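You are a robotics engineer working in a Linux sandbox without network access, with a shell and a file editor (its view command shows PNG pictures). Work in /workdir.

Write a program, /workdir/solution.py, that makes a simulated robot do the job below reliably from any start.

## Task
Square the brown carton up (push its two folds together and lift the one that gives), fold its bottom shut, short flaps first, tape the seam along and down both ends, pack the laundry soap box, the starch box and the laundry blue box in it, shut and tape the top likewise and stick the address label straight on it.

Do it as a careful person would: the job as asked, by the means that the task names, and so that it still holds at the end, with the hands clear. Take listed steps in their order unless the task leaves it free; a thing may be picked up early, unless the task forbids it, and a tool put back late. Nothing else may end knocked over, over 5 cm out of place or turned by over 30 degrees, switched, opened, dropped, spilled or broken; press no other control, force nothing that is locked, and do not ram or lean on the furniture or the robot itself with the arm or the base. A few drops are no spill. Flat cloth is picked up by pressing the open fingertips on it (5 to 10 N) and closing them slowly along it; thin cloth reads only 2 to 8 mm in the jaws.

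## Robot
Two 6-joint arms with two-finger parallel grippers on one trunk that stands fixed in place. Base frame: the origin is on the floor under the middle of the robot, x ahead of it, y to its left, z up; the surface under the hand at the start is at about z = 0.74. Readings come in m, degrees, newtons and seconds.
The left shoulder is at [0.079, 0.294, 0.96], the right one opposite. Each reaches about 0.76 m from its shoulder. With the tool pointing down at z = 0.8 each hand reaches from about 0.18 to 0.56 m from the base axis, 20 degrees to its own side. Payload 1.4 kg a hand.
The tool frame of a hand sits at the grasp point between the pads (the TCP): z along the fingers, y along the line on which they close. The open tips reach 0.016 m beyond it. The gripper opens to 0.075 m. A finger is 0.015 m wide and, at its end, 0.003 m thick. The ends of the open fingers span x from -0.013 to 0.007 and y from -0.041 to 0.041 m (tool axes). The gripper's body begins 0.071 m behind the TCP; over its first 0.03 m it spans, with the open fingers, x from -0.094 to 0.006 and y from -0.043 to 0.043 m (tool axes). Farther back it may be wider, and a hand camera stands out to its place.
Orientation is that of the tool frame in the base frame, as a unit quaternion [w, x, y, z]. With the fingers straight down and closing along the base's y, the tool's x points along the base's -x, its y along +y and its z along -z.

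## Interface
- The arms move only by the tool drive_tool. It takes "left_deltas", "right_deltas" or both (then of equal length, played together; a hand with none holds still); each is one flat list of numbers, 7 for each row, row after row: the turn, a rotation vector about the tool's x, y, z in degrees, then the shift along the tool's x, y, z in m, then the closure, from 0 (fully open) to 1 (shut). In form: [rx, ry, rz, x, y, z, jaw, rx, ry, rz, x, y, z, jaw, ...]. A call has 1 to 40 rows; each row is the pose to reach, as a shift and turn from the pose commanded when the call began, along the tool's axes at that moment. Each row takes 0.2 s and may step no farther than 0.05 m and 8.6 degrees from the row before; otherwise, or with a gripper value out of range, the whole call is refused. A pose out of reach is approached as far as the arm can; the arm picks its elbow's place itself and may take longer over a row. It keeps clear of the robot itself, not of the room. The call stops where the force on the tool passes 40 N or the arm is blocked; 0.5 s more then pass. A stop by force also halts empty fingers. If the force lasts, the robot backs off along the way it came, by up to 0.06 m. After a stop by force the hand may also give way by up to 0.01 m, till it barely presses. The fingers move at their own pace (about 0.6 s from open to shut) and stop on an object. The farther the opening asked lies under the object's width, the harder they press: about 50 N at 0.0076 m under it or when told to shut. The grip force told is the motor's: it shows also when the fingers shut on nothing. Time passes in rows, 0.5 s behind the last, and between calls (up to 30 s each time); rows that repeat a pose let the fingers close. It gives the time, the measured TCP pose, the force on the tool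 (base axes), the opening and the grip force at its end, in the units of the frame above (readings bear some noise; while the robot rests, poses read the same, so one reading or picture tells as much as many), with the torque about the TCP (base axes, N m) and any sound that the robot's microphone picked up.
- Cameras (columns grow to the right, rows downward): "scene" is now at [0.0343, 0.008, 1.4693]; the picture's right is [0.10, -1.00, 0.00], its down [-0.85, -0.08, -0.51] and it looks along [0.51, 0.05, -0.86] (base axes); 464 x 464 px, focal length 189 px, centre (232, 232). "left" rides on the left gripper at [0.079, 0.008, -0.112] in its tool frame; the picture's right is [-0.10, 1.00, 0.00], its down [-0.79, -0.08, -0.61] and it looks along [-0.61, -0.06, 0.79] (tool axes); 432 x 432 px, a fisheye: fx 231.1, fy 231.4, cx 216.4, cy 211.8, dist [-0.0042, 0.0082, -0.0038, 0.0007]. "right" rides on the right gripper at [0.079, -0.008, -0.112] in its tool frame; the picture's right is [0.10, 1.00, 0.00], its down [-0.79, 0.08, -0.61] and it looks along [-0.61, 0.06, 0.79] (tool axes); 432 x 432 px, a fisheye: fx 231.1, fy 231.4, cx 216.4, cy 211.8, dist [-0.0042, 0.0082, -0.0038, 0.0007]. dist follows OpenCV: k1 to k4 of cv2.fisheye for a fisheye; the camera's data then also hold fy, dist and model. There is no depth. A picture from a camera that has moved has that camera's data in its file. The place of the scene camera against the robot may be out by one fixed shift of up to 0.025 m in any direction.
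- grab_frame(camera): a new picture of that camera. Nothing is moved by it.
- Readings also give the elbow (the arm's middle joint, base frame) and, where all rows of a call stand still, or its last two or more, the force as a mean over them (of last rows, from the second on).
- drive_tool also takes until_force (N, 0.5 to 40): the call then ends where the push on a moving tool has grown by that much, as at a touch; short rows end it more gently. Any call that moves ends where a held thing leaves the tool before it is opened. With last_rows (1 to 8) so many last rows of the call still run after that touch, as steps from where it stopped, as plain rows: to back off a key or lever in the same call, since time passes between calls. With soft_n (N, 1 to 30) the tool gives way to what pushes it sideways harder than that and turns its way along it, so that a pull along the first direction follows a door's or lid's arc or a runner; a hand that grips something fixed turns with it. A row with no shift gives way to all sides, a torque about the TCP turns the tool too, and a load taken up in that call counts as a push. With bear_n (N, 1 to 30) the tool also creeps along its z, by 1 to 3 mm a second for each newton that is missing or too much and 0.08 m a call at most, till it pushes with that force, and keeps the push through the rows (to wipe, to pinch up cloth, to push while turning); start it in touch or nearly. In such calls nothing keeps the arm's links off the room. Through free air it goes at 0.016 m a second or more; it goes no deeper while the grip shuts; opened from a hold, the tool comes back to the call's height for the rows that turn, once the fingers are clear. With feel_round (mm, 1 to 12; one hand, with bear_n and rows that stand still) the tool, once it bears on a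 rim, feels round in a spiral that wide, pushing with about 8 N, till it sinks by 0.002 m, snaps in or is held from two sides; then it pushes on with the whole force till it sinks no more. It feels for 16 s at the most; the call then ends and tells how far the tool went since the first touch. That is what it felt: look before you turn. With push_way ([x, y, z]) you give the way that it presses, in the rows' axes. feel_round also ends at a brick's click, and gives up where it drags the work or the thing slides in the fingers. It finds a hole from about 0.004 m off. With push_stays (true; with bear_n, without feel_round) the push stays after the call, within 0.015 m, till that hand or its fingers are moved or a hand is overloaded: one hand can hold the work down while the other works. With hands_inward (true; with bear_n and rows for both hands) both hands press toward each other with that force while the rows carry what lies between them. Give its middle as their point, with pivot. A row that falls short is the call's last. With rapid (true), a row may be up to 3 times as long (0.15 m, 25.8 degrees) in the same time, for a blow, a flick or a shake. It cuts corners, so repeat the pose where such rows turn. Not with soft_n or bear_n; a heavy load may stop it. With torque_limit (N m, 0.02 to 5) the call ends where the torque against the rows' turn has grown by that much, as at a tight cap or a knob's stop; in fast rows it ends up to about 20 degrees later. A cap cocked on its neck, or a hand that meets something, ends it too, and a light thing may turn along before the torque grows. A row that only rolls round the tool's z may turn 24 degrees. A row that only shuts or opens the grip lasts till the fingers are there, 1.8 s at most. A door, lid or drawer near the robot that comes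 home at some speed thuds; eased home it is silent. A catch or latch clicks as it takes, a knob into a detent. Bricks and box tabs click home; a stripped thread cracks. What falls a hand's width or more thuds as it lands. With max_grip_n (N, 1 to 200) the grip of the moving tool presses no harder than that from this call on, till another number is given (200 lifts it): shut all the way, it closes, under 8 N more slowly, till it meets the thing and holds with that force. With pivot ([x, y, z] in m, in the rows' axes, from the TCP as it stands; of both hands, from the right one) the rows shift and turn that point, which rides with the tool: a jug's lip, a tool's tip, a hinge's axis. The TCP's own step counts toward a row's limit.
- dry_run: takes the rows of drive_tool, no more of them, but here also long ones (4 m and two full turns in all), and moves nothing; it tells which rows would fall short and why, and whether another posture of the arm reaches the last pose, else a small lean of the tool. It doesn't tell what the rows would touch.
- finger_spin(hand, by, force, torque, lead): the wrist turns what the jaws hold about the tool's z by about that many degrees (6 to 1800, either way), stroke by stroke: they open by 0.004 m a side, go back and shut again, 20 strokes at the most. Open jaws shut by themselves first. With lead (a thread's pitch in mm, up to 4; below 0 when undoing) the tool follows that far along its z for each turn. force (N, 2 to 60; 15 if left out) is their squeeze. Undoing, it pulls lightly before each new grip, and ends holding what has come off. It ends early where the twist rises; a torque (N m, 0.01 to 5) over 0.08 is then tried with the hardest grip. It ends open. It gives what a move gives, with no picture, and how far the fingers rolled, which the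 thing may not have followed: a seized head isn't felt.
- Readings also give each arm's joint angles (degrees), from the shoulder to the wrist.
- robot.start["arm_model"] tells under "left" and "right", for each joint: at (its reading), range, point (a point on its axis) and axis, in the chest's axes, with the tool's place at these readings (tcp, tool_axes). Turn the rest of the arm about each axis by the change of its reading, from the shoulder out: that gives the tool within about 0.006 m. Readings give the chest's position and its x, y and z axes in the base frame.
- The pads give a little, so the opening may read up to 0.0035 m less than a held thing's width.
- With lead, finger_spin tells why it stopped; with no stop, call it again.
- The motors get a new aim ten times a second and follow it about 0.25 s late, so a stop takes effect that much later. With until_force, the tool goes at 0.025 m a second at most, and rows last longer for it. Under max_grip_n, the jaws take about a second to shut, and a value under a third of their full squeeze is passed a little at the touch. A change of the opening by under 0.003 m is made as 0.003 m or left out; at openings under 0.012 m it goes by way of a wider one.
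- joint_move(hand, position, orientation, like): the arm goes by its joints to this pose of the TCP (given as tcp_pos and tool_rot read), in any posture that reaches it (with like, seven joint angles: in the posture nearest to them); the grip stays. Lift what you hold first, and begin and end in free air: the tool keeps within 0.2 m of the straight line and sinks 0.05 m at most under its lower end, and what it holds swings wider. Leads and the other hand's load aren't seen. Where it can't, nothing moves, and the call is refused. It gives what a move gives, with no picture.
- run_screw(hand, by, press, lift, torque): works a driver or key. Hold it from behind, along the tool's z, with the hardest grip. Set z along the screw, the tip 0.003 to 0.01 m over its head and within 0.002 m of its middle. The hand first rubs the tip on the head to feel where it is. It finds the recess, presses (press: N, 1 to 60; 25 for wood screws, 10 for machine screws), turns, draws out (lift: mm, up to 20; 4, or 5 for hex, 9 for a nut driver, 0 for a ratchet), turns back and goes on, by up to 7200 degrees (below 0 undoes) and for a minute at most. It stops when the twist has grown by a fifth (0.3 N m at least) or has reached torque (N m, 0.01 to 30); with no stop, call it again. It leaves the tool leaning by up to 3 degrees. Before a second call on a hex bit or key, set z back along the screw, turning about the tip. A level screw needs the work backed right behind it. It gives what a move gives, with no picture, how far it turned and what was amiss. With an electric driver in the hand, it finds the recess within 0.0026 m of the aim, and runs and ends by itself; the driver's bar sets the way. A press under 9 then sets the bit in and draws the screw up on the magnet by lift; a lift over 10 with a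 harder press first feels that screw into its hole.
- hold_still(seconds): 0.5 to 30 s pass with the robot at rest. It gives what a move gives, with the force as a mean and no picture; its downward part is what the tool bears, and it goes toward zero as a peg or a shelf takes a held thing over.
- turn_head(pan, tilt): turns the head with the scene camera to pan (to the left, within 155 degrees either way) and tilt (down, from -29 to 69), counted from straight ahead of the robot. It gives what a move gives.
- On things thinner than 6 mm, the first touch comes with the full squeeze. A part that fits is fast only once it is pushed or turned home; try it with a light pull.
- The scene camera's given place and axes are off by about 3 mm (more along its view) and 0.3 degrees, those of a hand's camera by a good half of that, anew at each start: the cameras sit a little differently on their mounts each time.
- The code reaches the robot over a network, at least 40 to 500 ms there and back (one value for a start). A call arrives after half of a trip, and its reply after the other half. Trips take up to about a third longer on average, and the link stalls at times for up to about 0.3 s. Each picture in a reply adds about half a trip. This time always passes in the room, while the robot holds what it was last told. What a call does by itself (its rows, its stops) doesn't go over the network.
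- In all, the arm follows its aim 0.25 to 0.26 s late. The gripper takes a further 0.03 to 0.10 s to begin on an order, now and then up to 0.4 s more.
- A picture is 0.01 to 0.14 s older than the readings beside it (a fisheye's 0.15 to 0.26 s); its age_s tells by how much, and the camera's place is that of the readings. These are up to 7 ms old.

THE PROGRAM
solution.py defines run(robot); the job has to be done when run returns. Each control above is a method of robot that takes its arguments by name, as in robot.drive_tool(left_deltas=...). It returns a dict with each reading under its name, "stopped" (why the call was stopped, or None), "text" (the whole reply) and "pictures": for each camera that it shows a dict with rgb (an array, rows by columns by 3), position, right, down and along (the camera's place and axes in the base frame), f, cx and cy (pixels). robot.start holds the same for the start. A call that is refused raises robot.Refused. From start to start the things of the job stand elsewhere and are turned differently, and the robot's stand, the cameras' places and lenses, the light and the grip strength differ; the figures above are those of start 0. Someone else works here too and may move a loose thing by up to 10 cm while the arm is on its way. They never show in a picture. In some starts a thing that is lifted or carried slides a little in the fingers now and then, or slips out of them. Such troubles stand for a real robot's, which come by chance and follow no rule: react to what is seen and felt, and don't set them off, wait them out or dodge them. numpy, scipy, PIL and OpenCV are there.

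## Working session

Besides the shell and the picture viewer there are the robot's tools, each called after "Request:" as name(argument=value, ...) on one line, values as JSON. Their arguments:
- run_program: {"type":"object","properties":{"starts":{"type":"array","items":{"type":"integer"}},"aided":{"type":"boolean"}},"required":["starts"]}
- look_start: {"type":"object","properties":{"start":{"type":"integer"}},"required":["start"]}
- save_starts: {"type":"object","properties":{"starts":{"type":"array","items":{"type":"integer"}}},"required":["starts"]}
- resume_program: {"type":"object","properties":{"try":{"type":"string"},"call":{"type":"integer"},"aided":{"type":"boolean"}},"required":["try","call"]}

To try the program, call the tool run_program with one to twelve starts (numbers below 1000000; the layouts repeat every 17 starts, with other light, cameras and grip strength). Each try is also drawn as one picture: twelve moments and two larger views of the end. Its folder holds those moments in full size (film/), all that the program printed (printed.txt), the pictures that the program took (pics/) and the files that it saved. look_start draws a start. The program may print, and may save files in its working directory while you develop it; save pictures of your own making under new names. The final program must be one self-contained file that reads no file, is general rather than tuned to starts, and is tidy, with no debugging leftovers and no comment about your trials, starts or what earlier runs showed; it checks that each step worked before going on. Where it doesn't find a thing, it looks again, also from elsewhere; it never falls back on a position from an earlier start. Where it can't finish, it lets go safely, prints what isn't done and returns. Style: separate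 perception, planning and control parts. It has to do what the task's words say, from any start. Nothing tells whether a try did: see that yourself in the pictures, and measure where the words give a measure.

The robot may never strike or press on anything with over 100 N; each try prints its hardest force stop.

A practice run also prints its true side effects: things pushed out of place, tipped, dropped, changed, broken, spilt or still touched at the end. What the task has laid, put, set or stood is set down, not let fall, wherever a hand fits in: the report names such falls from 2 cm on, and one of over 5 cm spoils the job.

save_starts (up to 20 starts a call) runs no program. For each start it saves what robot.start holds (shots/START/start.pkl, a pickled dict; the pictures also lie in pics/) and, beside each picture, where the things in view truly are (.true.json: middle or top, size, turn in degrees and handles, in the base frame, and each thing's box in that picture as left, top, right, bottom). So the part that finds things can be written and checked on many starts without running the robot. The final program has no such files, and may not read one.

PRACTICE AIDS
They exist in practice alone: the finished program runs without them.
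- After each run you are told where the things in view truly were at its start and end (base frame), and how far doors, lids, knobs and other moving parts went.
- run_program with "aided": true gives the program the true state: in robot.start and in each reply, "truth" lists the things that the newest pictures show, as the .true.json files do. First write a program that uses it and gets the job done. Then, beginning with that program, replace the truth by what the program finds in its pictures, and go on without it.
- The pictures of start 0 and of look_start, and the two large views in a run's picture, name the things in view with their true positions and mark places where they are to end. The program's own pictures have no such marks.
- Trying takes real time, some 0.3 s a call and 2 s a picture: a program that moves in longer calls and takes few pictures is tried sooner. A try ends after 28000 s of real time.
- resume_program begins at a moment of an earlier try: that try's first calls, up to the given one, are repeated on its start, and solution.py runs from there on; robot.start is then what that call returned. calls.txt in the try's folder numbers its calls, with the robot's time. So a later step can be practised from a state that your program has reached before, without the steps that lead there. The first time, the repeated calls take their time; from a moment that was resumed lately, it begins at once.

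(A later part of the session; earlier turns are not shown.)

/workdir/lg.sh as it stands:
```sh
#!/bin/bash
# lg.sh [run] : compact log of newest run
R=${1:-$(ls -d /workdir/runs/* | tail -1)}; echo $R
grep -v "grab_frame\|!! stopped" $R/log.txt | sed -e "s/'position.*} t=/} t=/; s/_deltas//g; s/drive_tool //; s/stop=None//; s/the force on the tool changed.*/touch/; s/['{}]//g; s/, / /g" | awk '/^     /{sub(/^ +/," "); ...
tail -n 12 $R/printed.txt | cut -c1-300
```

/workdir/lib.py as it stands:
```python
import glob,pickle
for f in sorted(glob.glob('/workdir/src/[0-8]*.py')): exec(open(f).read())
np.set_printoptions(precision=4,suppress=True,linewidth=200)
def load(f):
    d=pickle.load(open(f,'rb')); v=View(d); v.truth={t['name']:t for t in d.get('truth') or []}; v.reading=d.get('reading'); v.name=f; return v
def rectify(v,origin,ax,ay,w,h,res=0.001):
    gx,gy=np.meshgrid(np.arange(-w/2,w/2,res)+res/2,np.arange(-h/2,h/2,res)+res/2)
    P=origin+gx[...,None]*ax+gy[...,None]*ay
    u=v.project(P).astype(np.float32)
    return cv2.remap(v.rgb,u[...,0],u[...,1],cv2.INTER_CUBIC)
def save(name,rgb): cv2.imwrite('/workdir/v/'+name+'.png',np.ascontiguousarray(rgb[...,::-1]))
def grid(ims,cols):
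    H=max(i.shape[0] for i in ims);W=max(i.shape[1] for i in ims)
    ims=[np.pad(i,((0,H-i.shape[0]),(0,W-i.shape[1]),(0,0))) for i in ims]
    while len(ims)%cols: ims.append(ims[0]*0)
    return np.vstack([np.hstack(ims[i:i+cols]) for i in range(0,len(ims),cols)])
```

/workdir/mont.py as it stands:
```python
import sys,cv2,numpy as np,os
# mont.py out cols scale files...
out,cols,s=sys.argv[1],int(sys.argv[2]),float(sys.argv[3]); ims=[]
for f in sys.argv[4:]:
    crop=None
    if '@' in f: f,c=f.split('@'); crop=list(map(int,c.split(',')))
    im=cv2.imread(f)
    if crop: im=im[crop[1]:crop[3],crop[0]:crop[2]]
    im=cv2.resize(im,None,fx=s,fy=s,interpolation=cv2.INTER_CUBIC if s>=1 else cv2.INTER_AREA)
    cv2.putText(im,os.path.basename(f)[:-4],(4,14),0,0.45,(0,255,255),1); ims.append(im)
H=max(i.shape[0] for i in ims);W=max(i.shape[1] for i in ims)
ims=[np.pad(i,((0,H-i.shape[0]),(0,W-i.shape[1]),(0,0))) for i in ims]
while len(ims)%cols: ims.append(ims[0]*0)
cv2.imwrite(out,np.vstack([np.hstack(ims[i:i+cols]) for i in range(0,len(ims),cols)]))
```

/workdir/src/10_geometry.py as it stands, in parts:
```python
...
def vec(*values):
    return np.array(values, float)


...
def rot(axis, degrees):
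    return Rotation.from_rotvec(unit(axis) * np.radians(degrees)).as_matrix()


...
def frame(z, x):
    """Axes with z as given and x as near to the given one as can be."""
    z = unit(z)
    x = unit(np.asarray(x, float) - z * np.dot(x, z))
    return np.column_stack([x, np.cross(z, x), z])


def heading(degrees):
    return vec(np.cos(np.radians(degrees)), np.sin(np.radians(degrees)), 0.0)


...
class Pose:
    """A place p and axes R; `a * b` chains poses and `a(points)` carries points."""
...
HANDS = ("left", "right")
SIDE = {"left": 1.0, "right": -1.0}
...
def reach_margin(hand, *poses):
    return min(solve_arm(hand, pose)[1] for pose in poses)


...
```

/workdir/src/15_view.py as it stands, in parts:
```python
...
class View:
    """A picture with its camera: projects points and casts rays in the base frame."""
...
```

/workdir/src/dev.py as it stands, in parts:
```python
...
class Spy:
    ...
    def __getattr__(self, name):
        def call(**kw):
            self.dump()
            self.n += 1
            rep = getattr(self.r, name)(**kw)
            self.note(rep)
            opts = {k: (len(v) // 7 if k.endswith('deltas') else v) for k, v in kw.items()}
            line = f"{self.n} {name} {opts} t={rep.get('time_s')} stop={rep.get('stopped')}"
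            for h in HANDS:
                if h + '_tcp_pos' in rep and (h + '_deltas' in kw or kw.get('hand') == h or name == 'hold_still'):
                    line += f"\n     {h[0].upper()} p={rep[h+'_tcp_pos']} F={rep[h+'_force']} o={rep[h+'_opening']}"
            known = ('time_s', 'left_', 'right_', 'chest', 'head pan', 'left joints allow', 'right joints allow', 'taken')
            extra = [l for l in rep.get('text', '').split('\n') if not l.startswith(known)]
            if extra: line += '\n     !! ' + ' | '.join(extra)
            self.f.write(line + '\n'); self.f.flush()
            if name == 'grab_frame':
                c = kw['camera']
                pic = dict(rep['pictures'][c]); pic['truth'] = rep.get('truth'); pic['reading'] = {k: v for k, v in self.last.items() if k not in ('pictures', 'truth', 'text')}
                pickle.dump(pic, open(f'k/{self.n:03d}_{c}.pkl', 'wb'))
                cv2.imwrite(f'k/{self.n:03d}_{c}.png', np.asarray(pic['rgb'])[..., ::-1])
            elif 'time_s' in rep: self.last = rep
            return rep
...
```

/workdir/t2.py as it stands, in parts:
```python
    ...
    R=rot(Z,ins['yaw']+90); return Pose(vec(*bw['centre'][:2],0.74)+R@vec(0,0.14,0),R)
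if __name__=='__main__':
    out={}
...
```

Request:
resume_program(try="011_start0", call=54, aided=false)

```text
start 0: the program ran to its end; ended at 95 s after 21 calls; force stops 0; side effects: none; picture: runs/012_start0/film.png
truly, at the start (base frame, m): brown carton middle [0.445, -0.088, 0.742], turned -88.0 degrees; laundry soap box middle [0.358, 0.17, 0.755], turned -145.0 degrees; brown carton inside top [0.403, -0.09, 0.813], turned -88.0 degrees; starch box middle [0.535, 0.088, 0.758], turned -168.0 degrees; laundry blue box middle [0.346, 0.267, 0.757], turned 44.0 degrees; address label middle [0.499, 0.217, 0.815], turned -71.0 degrees; brown carton left bottom flap middle [0.364, -0.061, 0.748], turned to 0.0 degrees (shut 90.0, open 0.0); label feeder middle [0.523, 0.225, 0.777], turned -71.0 degrees; brown carton front bottom flap middle [0.361, -0.092, 0.742], turned to 0.0 degrees (shut 90.0, open 0.0); brown carton left wall middle [0.444, -0.058, 0.748], turned to 2.0 degrees (shut 90.0, open 0.0); brown carton back bottom flap middle [0.366, -0.231, 0.751], turned to 0.0 degrees (shut 90.0, open 0.0); brown carton back wall middle [0.45, -0.228, 0.751], turned to 178.0 degrees (shut 90.0, open 0.0); brown carton left top flap middle [0.524, -0.055, 0.748], turned to 0.0 degrees (shut 90.0, open 0.0); brown carton front top flap middle [0.529, -0.085, 0.742], turned to 0.0 degrees (shut 90.0, open 0.0); brown carton back top flap middle [0.534, -0.225, 0.751], turned to 0.0 degrees (shut 90.0, open 0.0)
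truly, at the end (base frame, m): brown carton middle [0.45, -0.083, 0.742], turned -87.0 degrees; laundry soap box middle [0.358, 0.17, 0.755], turned -145.0 degrees; starch box middle [0.536, 0.093, 0.758], turned -172.0 degrees; laundry blue box middle [0.346, 0.267, 0.757], turned 44.0 degrees; address label middle [0.499, 0.217, 0.815], turned -71.0 degrees; brown carton left bottom flap middle [0.366, 0.009, 0.814], turned to 0.0 degrees (shut 90.0, open 0.0); brown carton left wall middle [0.445, 0.013, 0.814], turned to 84.8 degrees (shut 90.0, open 0.0); label feeder middle [0.523, 0.225, 0.777], turned -71.0 degrees; brown carton left top flap middle [0.525, 0.017, 0.814], turned to 0.3 degrees (shut 90.0, open 0.0); brown carton back bottom flap middle [0.367, -0.099, 0.885], turned to 0.0 degrees (shut 90.0, open 0.0); brown carton right bottom flap middle [0.376, -0.195, 0.813], turned to -0.0 degrees (shut 90.0, open 0.0); brown carton back wall middle [0.451, -0.095, 0.885], turned to 95.2 degrees (shut 90.0, open 0.0); blue tape gun middle [0.489, -0.453, 0.769], turned 5.0 degrees; brown carton right wall middle [0.456, -0.191, 0.813], turned to 84.8 degrees (shut 90.0, open 0.0); brown carton back top flap middle [0.535, -0.091, 0.885], turned to 0.0 degrees (shut 90.0, open 0.0); brown carton front bottom flap middle [0.367, -0.087, 0.742], turned to 0.1 degrees (shut 90.0, open 0.0)
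truly, parts that move: brown carton left bottom flap turns from 90 (shut) to 0 (open) degrees: 0 at the start, 0 to 0 on the way, 0 at the end; brown carton front bottom flap turns from 90 (shut) to 0 (open) degrees: 0 at the start, 0 to 0.1 on the way, 0.1 at the end; brown carton left wall turns from 90 (shut) to 0 (open) degrees: 2 at the start, 2 to 135 on the way, 84.8 at the end; brown carton back bottom flap turns from 90 (shut) to 0 (open) degrees: 0 at the start, 0 to 0 on the way, 0 at the end; brown carton back wall turns from 90 (shut) to 0 (open) degrees: 178 at the start, 45 to 178 on the way, 95.2 at the end; brown carton left top flap turns from 90 (shut) to 0 (open) degrees: 0 at the start, 0 to 0.3 on the way, 0.3 at the end; brown carton front top flap turns from 90 (shut) to 0 (open) degrees: 0 at the start, 0 to 0.3 on the way, 0.3 at the end; brown carton back top flap turns from 90 (shut) to 0 (open) degrees: 0 at the start, 0 to 0 on the way, 0 at the end
```

```bash
cd /workdir; ./lg.sh | grep -v hold_still;  python3 mont.py v/a.png 3 1.25 $(ls runs/012_start0/k/*right.png | head -6)
```

```text
/workdir/runs/012_start0

55 right: 1 t=68.1  R p=[0.4305 -0.2461 0.9253] F=[0.5 0.1 -1.1] o=0.0749
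# 24.21749968538144
56 right: 6 t=70.0  R p=[0.4003 -0.4669 0.8806] F=[-3.3 0.6 -1.1] o=0.0749
# -0.3207090704575588
# 30.64704387556938
59 right: 12 t=74.9  R p=[0.6286 -0.4471 0.8607] F=[2.8 -2.2 0.3] o=0.0749
# 31.427111173876682
62 right: 4 t=78.0  R p=[0.6089 -0.3577 0.8467] F=[3.3 0.1 -0.8] o=0.0749
# 40.24044625627107
65 right: 21 t=84.5  R p=[0.6299 -0.4181 0.8594] F=[1.5 -0.3 0.1] o=0.0749
# 20.866546584851207
68 right: 3 t=87.5  R p=[0.6008 -0.5174 0.8299] F=[-4.9 3.5 0.6] o=0.0749
# 25.43203588339823
71 right: 4 t=90.7  R p=[0.4522 -0.4982 0.8784] F=[3.4 -2.1 0.0] o=0.0749
74 right: 9 t=94.8  R p=[0.3511 -0.3984 1.0001] F=[2.3 -1.1 -1.0] o=0.0749
```

View /workdir/v/a.png

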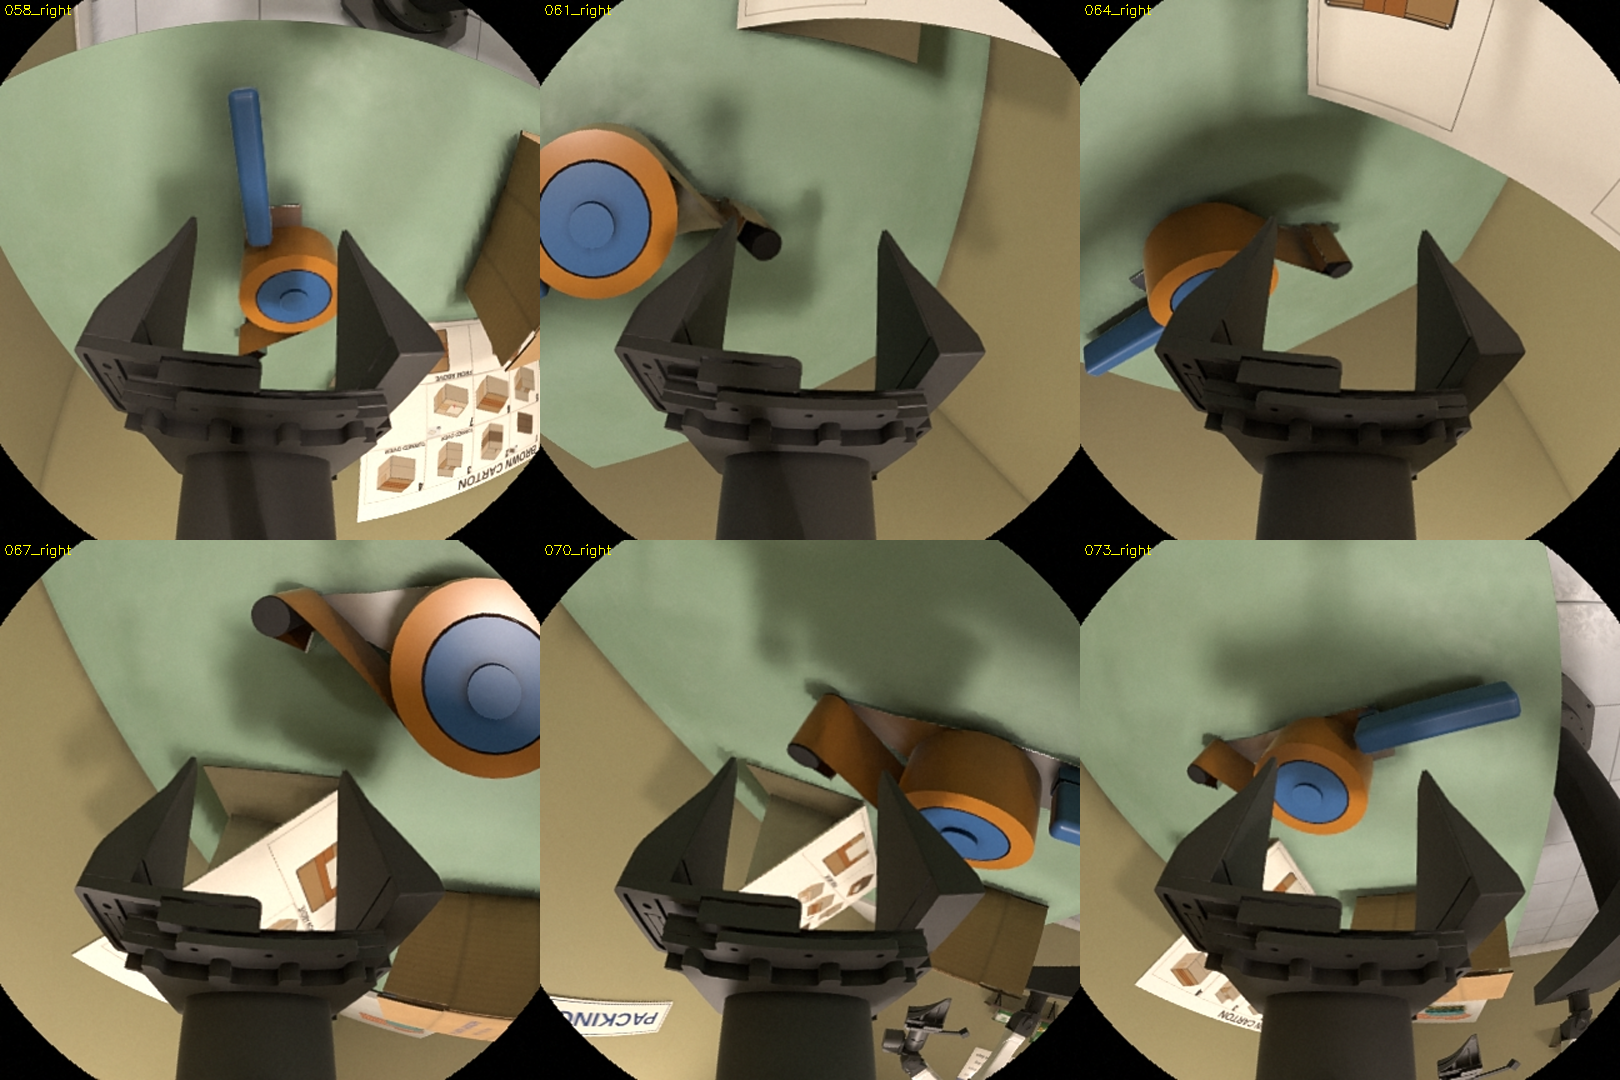

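```bash
cd /workdir; python3 - <<'EOF'
from lib import *
ims=[]
R=rot(Z,5); c=vec(0.489,-0.453,0)
for n,z in (('061',0.795),('067',0.795),('073',0.795),('058',0.785)):
    v=load(f'runs/012_start0/k/{n}_right.pkl')
    im=rectify(v,c+z*Z,R[:,0],-R[:,1],0.4,0.18,0.0005).copy()
    for x in range(-18,19,2): cv2.line(im,(int(400+x*20),0),(int(400+x*20),8 if x%10 else 20),(255,255,0),1)
    for y in range(-8,9,2): cv2.line(im,(0,int(180+y*20)),(8 if y else 20,int(180+y*20)),(255,255,0),1)
    ims.append(im)
a=grid(ims,2)
z=[cv2.resize(load(f'runs/012_start0/k/{n}_right.pkl').rgb[y:y+100,x:x+100],None,fx=4,fy=4,interpolation=cv2.INTER_CUBIC) for n,x,y in (('061',115,130),('064',150,150),('067',190,20),('070',180,105))]
z=[(255*(i/255.)**0.6).astype(np.uint8) for i in z]
save('a',np.vstack([a,grid(z,4)]))
EOF
```

```text
(no output)
```

View /workdir/v/a.png

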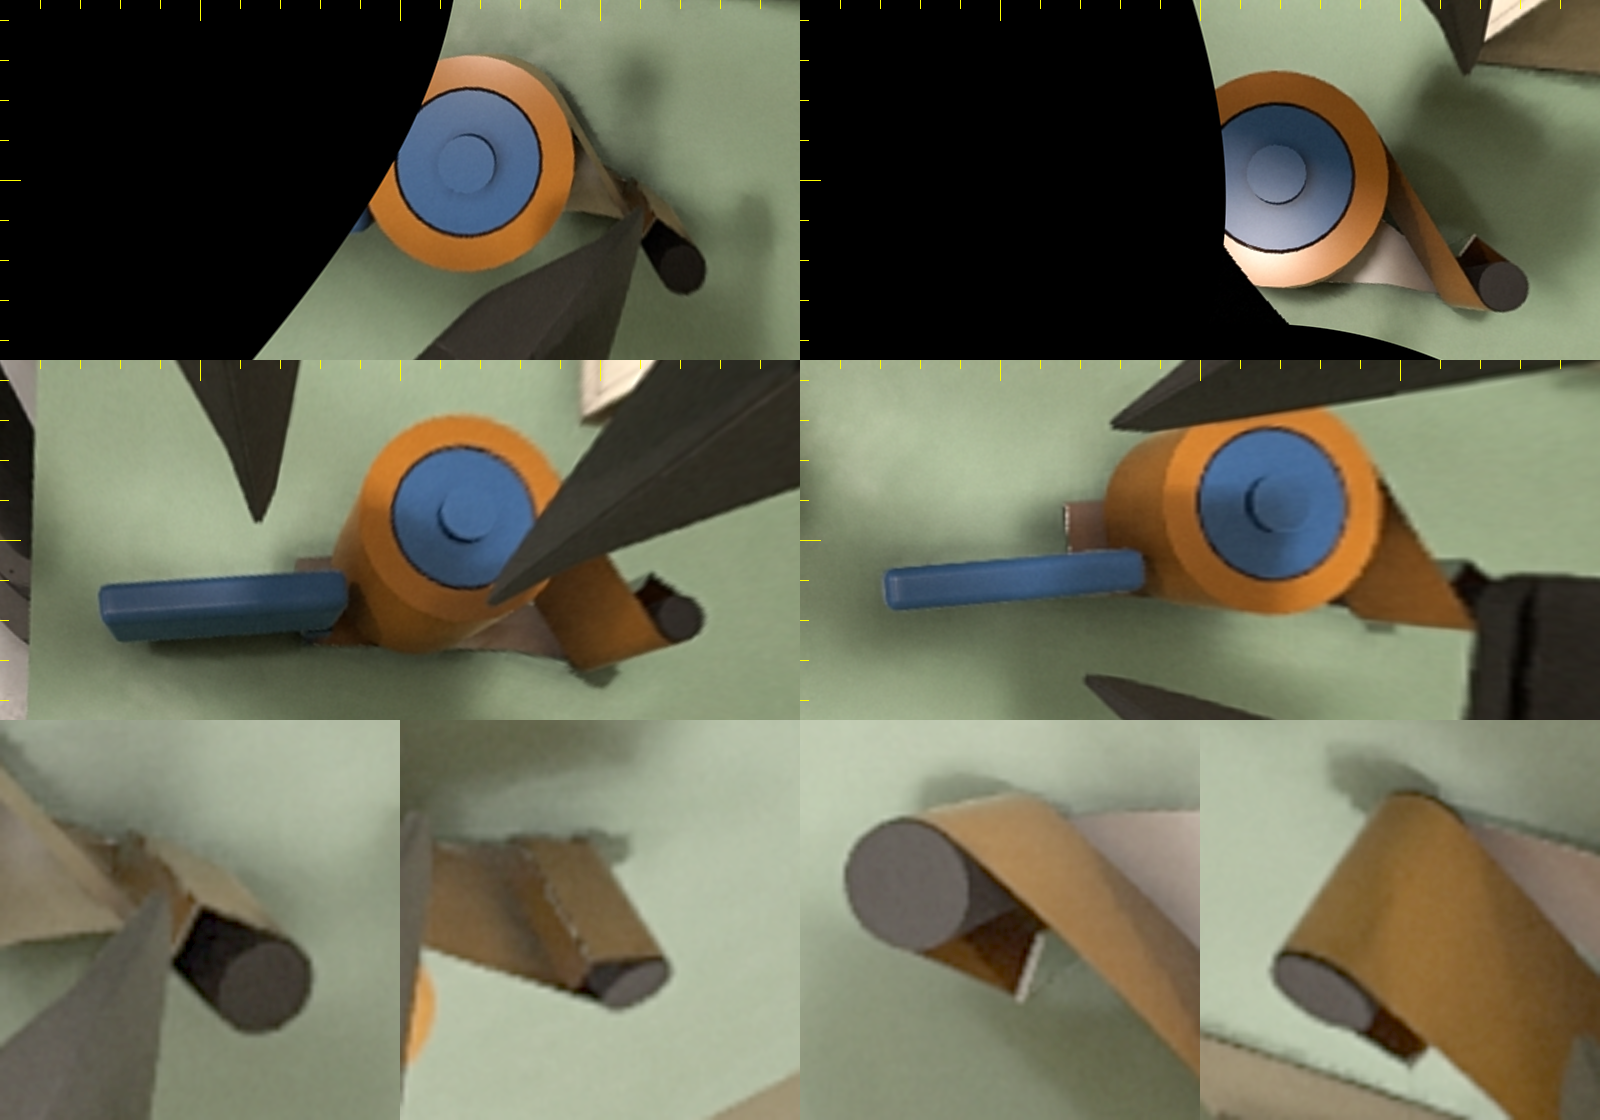

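```bash
cd /workdir; cat > t5.py <<'EOF'
from lib import *
def hold(h,c,yaw,phi,a,cam):
    f=heading(yaw); u=np.cross(Z,f); s=SIDE[h]
    d=np.cos(np.radians(phi))*f-np.sin(np.radians(phi))*Z
    z=np.cos(np.radians(a))*d-s*np.sin(np.radians(a))*u
    R=frame(z,-cam*s*u)
    return Pose(c+s*0.104*u-0.016*z,R)
for c in ((0.45,-0.09),(0.38,-0.15),(0.40,-0.25)):
  for h in HANDS:
    for a,cam in ((40,1),(50,1),(55,-1),(65,-1)):
        print(c,h,a,cam,[int(reach_margin(h,hold(h,vec(*c,z),0,phi,a,cam))) for phi,z in ((0,.82),(10,.82),(20,.82),(45,.89),(70,.89),(90,.88),(100,.86),(110,.86))])
EOF
python3 t5.py
```

```text
(0.45, -0.09) left 40 1 [-21, -8, 5, 10, 5, 3, 3, 4]
(0.45, -0.09) left 50 1 [-16, -6, 5, 11, 5, 2, 2, 3]
(0.45, -0.09) left 55 -1 [-24, -13, 0, 40, 46, 38, 34, 31]
(0.45, -0.09) left 65 -1 [-21, -12, -1, 40, 35, 29, 26, 22]
(0.45, -0.09) right 40 1 [-27, -10, 9, 36, 37, 32, 22, 8]
(0.45, -0.09) right 50 1 [-20, -2, 17, 31, 35, 31, 21, 9]
(0.45, -0.09) right 55 -1 [-36, -18, 2, 23, 22, 23, 18, 4]
(0.45, -0.09) right 65 -1 [-29, -8, 15, 12, 12, 14, 14, 1]
(0.38, -0.15) left 40 1 [-27, -15, -1, 1, -7, -10, -10, -10]
(0.38, -0.15) left 50 1 [-24, -14, -3, 2, -7, -12, -14, -15]
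(0.38, -0.15) left 55 -1 [-27, -16, -4, 35, 50, 45, 40, 34]
(0.38, -0.15) left 65 -1 [-27, -19, -9, 32, 44, 37, 33, 28]
(0.38, -0.15) right 40 1 [-41, -14, 15, 33, 44, 28, 22, 11]
(0.38, -0.15) right 50 1 [-32, 5, 15, 25, 35, 24, 19, 10]
(0.38, -0.15) right 55 -1 [-53, -14, -1, -6, 0, 4, 7, 3]
(0.38, -0.15) right 65 -1 [0, -51, -56, -35, -19, -8, -3, -2]
(0.4, -0.25) left 40 1 [-6, 4, 12, -3, -15, -20, -22, -22]
(0.4, -0.25) left 50 1 [-5, 3, 13, -2, -15, -23, -27, -29]
(0.4, -0.25) left 55 -1 [-5, 3, 14, 55, 64, 51, 45, 38]
(0.4, -0.25) left 65 -1 [-6, 0, 8, 44, 55, 45, 39, 34]
(0.4, -0.25) right 40 1 [-21, 8, 14, 30, 28, 11, 5, -4]
(0.4, -0.25) right 50 1 [-21, 4, 10, 26, 17, 4, 0, -9]
(0.4, -0.25) right 55 -1 [-6, -19, -45, -46, -26, -14, -8, -16]
(0.4, -0.25) right 65 -1 [-12, -2, -14, -54, -43, -26, -19, -24]
```

```bash
cd /workdir; cat > lay.py <<'EOF'
from lib import *
import json
def things(s):
    T={}
    for f in glob.glob(f'shots/{s}/pics/*.true.json'):
        for t in json.load(open(f))['things']: T[t['name']]=t
    return T
if __name__=='__main__':
    ims=[]
    for s in range(17):
        v=View(pickle.load(open(f'shots/{s}/start.pkl','rb'))['pictures']['scene'])
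        im=rectify(v,vec(0.5,-0.1,0.74),-Y,-X,1.2,0.72,0.003).copy()
        px=lambda p:(int((0.5-p[1])/0.003),int((0.86-p[0])/0.003))
        T=things(s)
        for n,t in T.items():
            if 'size' not in t or 'centre' not in t: continue
            c=vec(*t['centre']); R=rot(Z,t['yaw']); a,b=t['size'][0]/2,t['size'][1]/2; lo=-a
            if n=='brown carton': a,lo,b=0.24,-0.1,0.119
            P=[c+R@vec(x,y,0) for x,y in ((lo,-b),(a,-b),(a,b),(lo,b))]
            cv2.polylines(im,[np.array([px(p) for p in P])],True,(255,0,0) if 'carton' in n else (255,255,0),1)
        cv2.drawMarker(im,px((0.4,-0.15)),(0,0,255),0,10); cv2.putText(im,str(s),(4,16),0,0.6,(255,255,255),2); ims.append(im)
    save('a',grid(ims,4))
EOF
python3 lay.py
```

```text
(no output)
```

View /workdir/v/a.png

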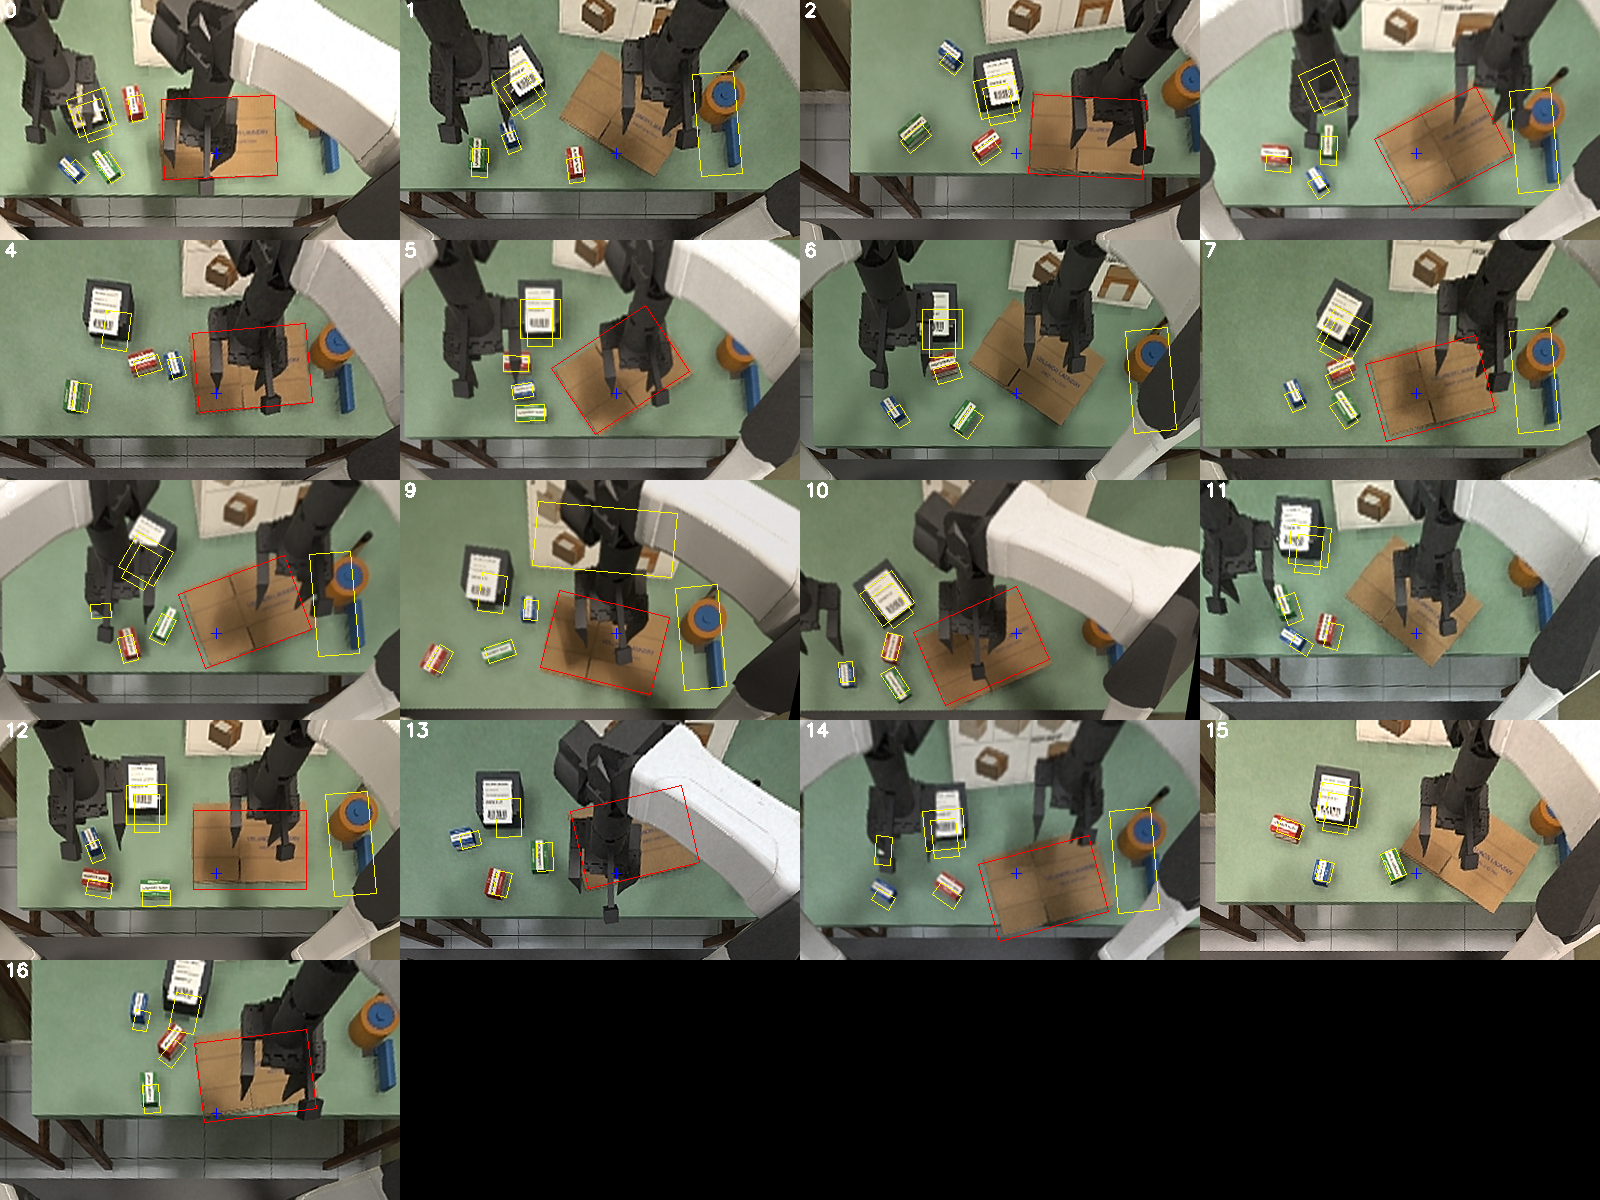

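```bash
cd /workdir; cat t2.py; cat t3.py t4.py | head -120
```

```text
from lib import *
import sys,copy
from scipy.ndimage import map_coordinates
def outline(dims):
    # carton frame: x along tube(top=+x), y to the left fold; origin front wall centre on table
    fl,fs,yl,yr,inset=dims
    segs=[]
    zl=lambda y: 0.0075+(0.1-y)*0.035
    zb=0.0125
    for s in (1,-1):
        segs+= [((s*fs,0.09,zl(0.09)),(s*fs,-0.03,zl(-0.03)),(s,0,0)),((s*fl,-0.05,zb),(s*fl,-0.23,zb),(s,0,0)),
                ((s*0.055,yl-inset,zl(0.1)),(s*0.108,yl-inset,zl(0.1)),(0,1,0)),((s*0.055,yr+inset,zb),(s*0.112,yr+inset,zb),(0,-1,0))]
    segs+=[((-0.04,yl,zl(0.1)),(0.04,yl,zl(0.1)),(0,1,0)),((-0.04,yr,zb),(0.04,yr,zb),(0,-1,0))]
    P=[];N=[]
    for a,b,n in segs:
        k=int(np.linalg.norm(np.subtract(a,b))/0.008)+1 if False else (20 if abs(a[1]-b[1])>0.1 else 8)
        P+=list(np.linspace(a,b,k)); N+=[n]*k
    return np.array(P),np.array(N,float)
D0=[0.1205,0.1165,0.1,-0.24,0.003]
def moved(v,x):
    w=copy.copy(v); w.pose=Pose(v.pose.p+x[:3],from_rotvec(x[3:6])@v.pose.R); return w
def match(w,P,N,rng):
    u=w.project(P); n=w.project(P+1e-3*N)-u
    t=w.project(P+1e-3*np.cross(N,Z))-u; t/=np.linalg.norm(t,axis=1,keepdims=True); m=np.c_[-t[:,1],t[:,0]]; n=m*np.sign((m*n).sum(1))[:,None]
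    s=np.arange(-rng-4,rng+4.01,0.5); q=u[:,None]+s[None,:,None]*n[:,None]
    rgb=np.stack([map_coordinates(w.rgb[...,c].astype(float),[q[...,1],q[...,0]],order=1) for c in range(3)],-1)
    f=rgb[...,0]-rgb[...,1]
    g=(f[:,:-4]-f[:,4:]); sc=s[2:-2]
    g=np.where(np.abs(sc)<=rng,g,-99)
    i=np.clip(g.argmax(1),3,len(sc)-4); k=np.arange(len(u))
    green=(f[k,np.minimum(i+2+6,len(s)-1)]<-4)
    # refine on red channel
    r=rgb[...,0]; gr=r[:,:-2]-r[:,2:]
    idx=np.clip(i[:,None]+1+np.arange(-3,4),0,gr.shape[1]-1); ww=np.maximum(gr[k[:,None],idx],0)**2+1e-6
    off=(ww*s[1:-1][idx]).sum(1)/ww.sum(1)
    ok=(g.max(1)>10)&(green|(rng<4))&(np.linalg.norm(u-w.centre,axis=1)<245)&(u.min(1)>4)&(u.max(1)<w.rgb.shape[0]-4)
    return ok,u+off[:,None]*n,n
def fit(v,C,dims=D0):
    P,N=outline(dims); P=C(P); N=N@C.R.T; x=np.zeros(6)
    for rng in (30,20,10,5,3,2):
        ok,q,n=match(moved(v,x),P,N,rng)
        res=lambda x: np.r_[((moved(v,x).project(P[ok])-q[ok])*n[ok]).sum(1),x[:3]/0.05,x[3:]/10]
        x=least_squares(res,x,loss='cauchy',f_scale=max(0.4,rng/6),x_scale=[.01]*3+[1]*3).x
    return x,ok,q,n,np.sqrt(np.median(res(x)**2))
def carton_of(run):
    import json
    s=run.split('start')[-1]
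    for c in ('scene','right','left'):
        for t in json.load(open(f'shots/{s}/pics/000_{c}.true.json'))['things']:
            if t['name']=='brown carton back wall': bw=t
            if t['name']=='brown carton inside': ins=t
    R=rot(Z,ins['yaw']+90); return Pose(vec(*bw['centre'][:2],0.74)+R@vec(0,0.14,0),R)
if __name__=='__main__':
    out={}
    for run in ['runs/006_start0','runs/006_start12','runs/006_start9']:
        C=carton_of(run); V=[load(f) for f in sorted(glob.glob(run+'/k/*.pkl')) if 'scene' not in f]
        dims=np.array(D0)
        for it in range(2):
            F=[fit(v,C,dims) for v in V]
            def res(z):
                P,_=outline(np.r_[z[:2],dims[2:4],z[2]]); P=C(P)
                return np.concatenate([((moved(v,z[3+6*i:9+6*i]).project(P[f[1]])-f[2][f[1]])*f[3][f[1]]).sum(1) for i,(v,f) in enumerate(zip(V[::3],F[::3]))])
            z=least_squares(res,np.r_[dims[:2],dims[4],np.concatenate([f[0] for f in F[::3]])],loss='cauchy',f_scale=0.4,x_scale='jac',max_nfev=8).x
            dims[:2]=z[:2]; dims[4]=z[2]; print(dims)
        rows=[]
        for v,f in zip(V,F):
            h='left' if 'left' in v.name else 'right'
            T=Pose.from_quaternion(v.reading[h+'_tcp_pos'],v.reading[h+'_tool_rot']); Tt=moved(v,f[0]).pose*v.pose.inv()*T
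            j=np.delete(v.reading[h+'_joint angles'],2); jt=solve_arm(h,Tt)[0]; j0=solve_arm(h,T)[0]
            rows.append((h,j0,T,Tt,f[1].sum(),f[4],v.pose))
            if 'start12' in run: print(h[0],f[1].sum(),'%.2f'%f[4],np.round(j).astype(int),np.round((Tt.p-T.p)*1000,1),np.round(f[0][3:],1),np.round(jt-j0,1))
        out[run]=[(r[0],r[1],r[2].p,r[2].R,r[3].p,r[3].R,r[4],r[5]) for r in rows]
    pickle.dump(out,open('armerr.pkl','wb'))
from lib import *
D=pickle.load(open('armerr.pkl','rb'))
def axes(h,j):
    L,T=arm_links(h,j); out=heading(-SIDE[h]*j[0]); ac=np.cross(Z,out)
    d=unit(L[3]-L[2]); 
    return L,T,[-SIDE[h]*Z,ac,ac,ac,SIDE[h]*np.cross(d,ac),-SIDE[h]*T.R[:,2]],[arm_base(h),L[0],L[1],L[2],L[3],L[3]]
def torques(h,j):
    L,T,A,O=axes(h,j)
    ms=[(1,1.47,(L[0]+L[1])/2),(2,0.98,(L[1]+L[2])/2),(3,0.47,(L[2]+L[3])/2),(4,0.4,L[3]),(5,0.75,T(vec(-0.035,0,-0.1)))]
    return np.array([sum(A[i]@np.cross(c-O[i],-9.81*m*Z) for k,m,c in ms if k>=i) for i in range(6)])
def fitm(h,rows,use):
    tq=np.array([torques(h,r[1]) for r in rows]); J=np.array([r[1] for r in rows])
    dj=np.sign(np.diff(J,axis=0,prepend=J[:1]))
    def pred(x,i):
        j=J[i]+x[:6]
        if 'flex' in use: j=j+x[6:12]*tq[i]
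        if 'lash' in use: j=j+x[12:18]*np.tanh(tq[i]/0.03)
        if 'dir' in use: j=j+x[30:36]*dj[i]
        if 'gain' in use: j=j+x[36:42]*(J[i]-J.mean(0))/90
        T=arm_links(h,j)[1]
        if 'tool' in use: T=T*Pose(x[18:21]/1000,from_rotvec(x[21:24]))
        if 'base' in use: T=T.turned(from_rotvec(x[27:30]),arm_base(h)).shifted(x[24:27]/1000)
        return T
    def res(x):
        e=[]
        for i,r in enumerate(rows):
            T=pred(x,i); e+=[*(T.p-r[4])*1000,*rotvec(T.R@r[5].T)*4]
        return np.r_[e,x*0.1]
    x=least_squares(res,np.zeros(42),loss='soft_l1').x; e=res(x)[:-42].reshape(-1,6)
    return x,e
for run,R in D.items():
    for h in HANDS:
        rows=[r for r in R if r[0]==h and r[6]>90 and r[7]<0.33]
        print(run,h,len(rows))
        for use in [(),('tool','base'),('tool','base','flex'),('tool','base','flex','lash'),('tool','base','flex','lash','dir'),('tool','base','flex','lash','gain')]:
            x,e=fitm(h,rows,use)
            print('  ',','.join(u[:2] for u in use).ljust(16),np.round(np.sqrt((e**2).mean(0))/[1,1,1,4,4,4],2), end='')
            if len(use)==4: print('\n      off',np.round(x[:6],1),'flex',np.round(x[6:12],2),'lash',np.round(x[12:18],2),'\n      tool',np.round(x[18:24],1),'base',np.round(x[24:30],1),end='')
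            if 'dir' in use: print(' dir',np.round(x[30:36],2),end='')
            if 'gain' in use: print(' gain',np.round(x[36:],2),end='')
            print()
exec(open('t3.py').read().split('for run,R in D')[0])
for run,h in [('runs/006_start12','right'),('runs/006_start0','right')]:
    rows=[r for r in D[run] if r[0]==h]
    x,e=fitm(h,rows,('tool','base'))
    u,s,vt=np.linalg.svd(e); print(s/np.sqrt(len(e)))
    for r,ee in sorted(zip(rows,e),key=lambda a:a[0][1][5]):
        R=r[3]
        print(np.round(r[1]).astype(int),'tq',np.round(torques(h,r[1])[3:],2),'tool dp',np.round(R.T@(r[4]-r[2])*1000,0),'dr',np.round(rotvec(R.T@r[5]),1),'res',np.round(R.T@ee[:3],0),np.round(R.T@ee[3:]/4,1))
```

```bash
cd /workdir; timeout 500 python3 t3.py 2>&1 | cut -c1-200
```

```text
runs/006_start0 left 22
                    [4.65 4.88 2.94 0.69 0.32 0.5 ]
   to,ba            [1.63 2.39 1.35 0.27 0.35 0.35]
   to,ba,fl         [1.64 2.37 1.38 0.28 0.33 0.31]
   to,ba,fl,la      [1.66 2.38 1.38 0.28 0.32 0.3 ]
      off [ 0.3 -0.6  0.2  1.2  0.1 -0.6] flex [-0.    0.04  0.03  0.34  0.4   0.11] lash [-0.   -0.57  0.21  1.23  0.07 -0.17] 
      tool [-0.9  0.3  4.   0.1 -0.1  0.3] base [16.2  2.8  2.6  0.9  0.2 -0.3]
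   to,ba,fl,la,di   [1.64 2.41 1.32 0.28 0.32 0.29] dir [ 0.06 -0.03  0.03  0.02  0.03 -0.11]
   to,ba,fl,la,ga   [1.58 2.4  1.34 0.28 0.32 0.29] gain [ 0.94  3.17  0.19 -0.21 -0.98 -0.13]
runs/006_start0 right 22
                    [4.26 3.08 3.69 0.39 0.81 0.45]
   to,ba            [2.42 3.84 3.32 0.43 0.76 0.49]
   to,ba,fl         [2.4  3.79 3.39 0.44 0.55 0.47]
   to,ba,fl,la      [2.39 3.8  3.4  0.44 0.55 0.46]
      off [-0.7  0.5  0.7 -1.  -1.6  2.6] flex [-0.   -0.11 -0.32  0.57 -0.83  0.06] lash [-0.    0.49  0.71 -0.    0.07 -0.18] 
      tool [-2.5  2.3  8.1  0.2  0.2  0.8] base [-8.1 -2.2  6.2  0.3  0.1 -0.7]
   to,ba,fl,la,di   [2.44 3.8  3.28 0.43 0.56 0.45] dir [ 0.11 -0.06 -0.18 -0.09  0.02 -0.11]
   to,ba,fl,la,ga   [1.89 3.63 3.17 0.4  0.58 0.47] gain [  0.36 -10.7   -1.8   -1.54   0.13  -0.21]
runs/006_start12 left 22
                    [2.24 2.25 1.27 0.39 0.33 0.38]
   to,ba            [1.49 1.82 1.22 0.2  0.33 0.35]
   to,ba,fl         [1.6  1.77 1.22 0.21 0.29 0.28]
   to,ba,fl,la      [1.62 1.79 1.2  0.21 0.28 0.27]
      off [ 0.1 -0.4  0.3  0.3 -1.   1.4] flex [ 0.    0.05  0.02  0.44  0.87 -1.64] lash [-0.   -0.42  0.27  0.3   0.1  -0.11] 
      tool [-0.6  0.5  3.4 -0.   0.2 -1.8] base [ 8.6  5.5  4.   0.6 -0.3 -0.1]
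   to,ba,fl,la,di   [1.53 1.6  1.18 0.25 0.28 0.23] dir [ 0.12  0.02  0.02  0.01 -0.01 -0.14]
   to,ba,fl,la,ga   [1.52 1.66 1.11 0.2  0.31 0.26] gain [ 1.53  4.7   0.13 -0.15 -1.34 -0.15]
runs/006_start12 right 21
                    [5.48 6.2  6.05 0.55 0.9  0.75]
   to,ba            [3.5  5.1  4.42 0.45 1.   0.56]
   to,ba,fl         [3.67 4.9  4.22 0.56 0.87 0.55]
   to,ba,fl,la      [3.74 5.02 4.25 0.57 0.82 0.53]
      off [-0.4  1.6  0.6 -2.2  0.4 -2.4] flex [ 0.   -0.1  -0.58  0.9  -2.28  4.21] lash [-0.    0.06  0.63  0.06  0.47 -0.56] 
      tool [ 1.7 -2.1  6.2 -0.3 -0.3 -0.7] base [-14.7   6.    9.    0.5   0.5  -0.4]
   to,ba,fl,la,di   [3.63 4.9  3.81 0.56 0.87 0.53] dir [ 0.07 -0.43 -0.06  0.21  0.22 -0.11]
   to,ba,fl,la,ga   [3.68 4.89 4.33 0.57 0.78 0.51] gain [-0.14  6.19 -0.87  1.63  0.98 -0.17]
runs/006_start9 left 19
                    [7.91 4.24 2.18 0.49 0.67 0.71]
   to,ba            [1.88 2.04 1.23 0.29 0.34 0.38]
   to,ba,fl         [1.94 1.84 1.25 0.3  0.32 0.35]
   to,ba,fl,la      [2.01 1.86 1.24 0.31 0.29 0.34]
      off [ 1.  -0.8 -0.4  2.8  2.3 -0.6] flex [ 0.    0.06  0.13  0.44 -0.82 -2.78] lash [-0.    0.03 -0.38 -0.05  0.2  -0.13] 
      tool [-1.4  1.3 -2.4  0.1  0.1 -0.4] base [21.1  1.   1.1  0.8 -0.3 -1. ]
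   to,ba,fl,la,di   [1.98 1.85 1.2  0.31 0.3  0.35] dir [ 0.03  0.02 -0.04 -0.07  0.01 -0.05]
   to,ba,fl,la,ga   [1.97 1.75 1.25 0.33 0.3  0.33] gain [ 0.27 -3.21  0.6   0.76 -0.14  0.09]
runs/006_start9 right 20
                    [14.15  4.61  3.42  1.06  0.53  0.33]
   to,ba            [1.39 1.21 1.2  0.31 0.26 0.31]
   to,ba,fl         [1.26 1.23 1.07 0.36 0.28 0.27]
   to,ba,fl,la      [1.25 1.3  1.1  0.33 0.28 0.27]
      off [-0.4  0.  -0.   4.8  1.  -0.4] flex [-0.    0.04  0.21  0.01  0.86  1.55] lash [ 0.    0.03 -0.    0.09  0.02 -0.04] 
      tool [-2.6 -0.1 -0.4  0.2 -0.1 -0.3] base [19.7  4.3 -4.7  1.2 -1.4 -0.4]
   to,ba,fl,la,di   [1.34 1.41 1.02 0.29 0.26 0.27] dir [-0.04 -0.01 -0.02 -0.18 -0.09 -0.03]
   to,ba,fl,la,ga   [1.19 1.35 1.   0.28 0.26 0.28] gain [-0.13  4.56  0.7   0.31 -1.75 -0.04]
```

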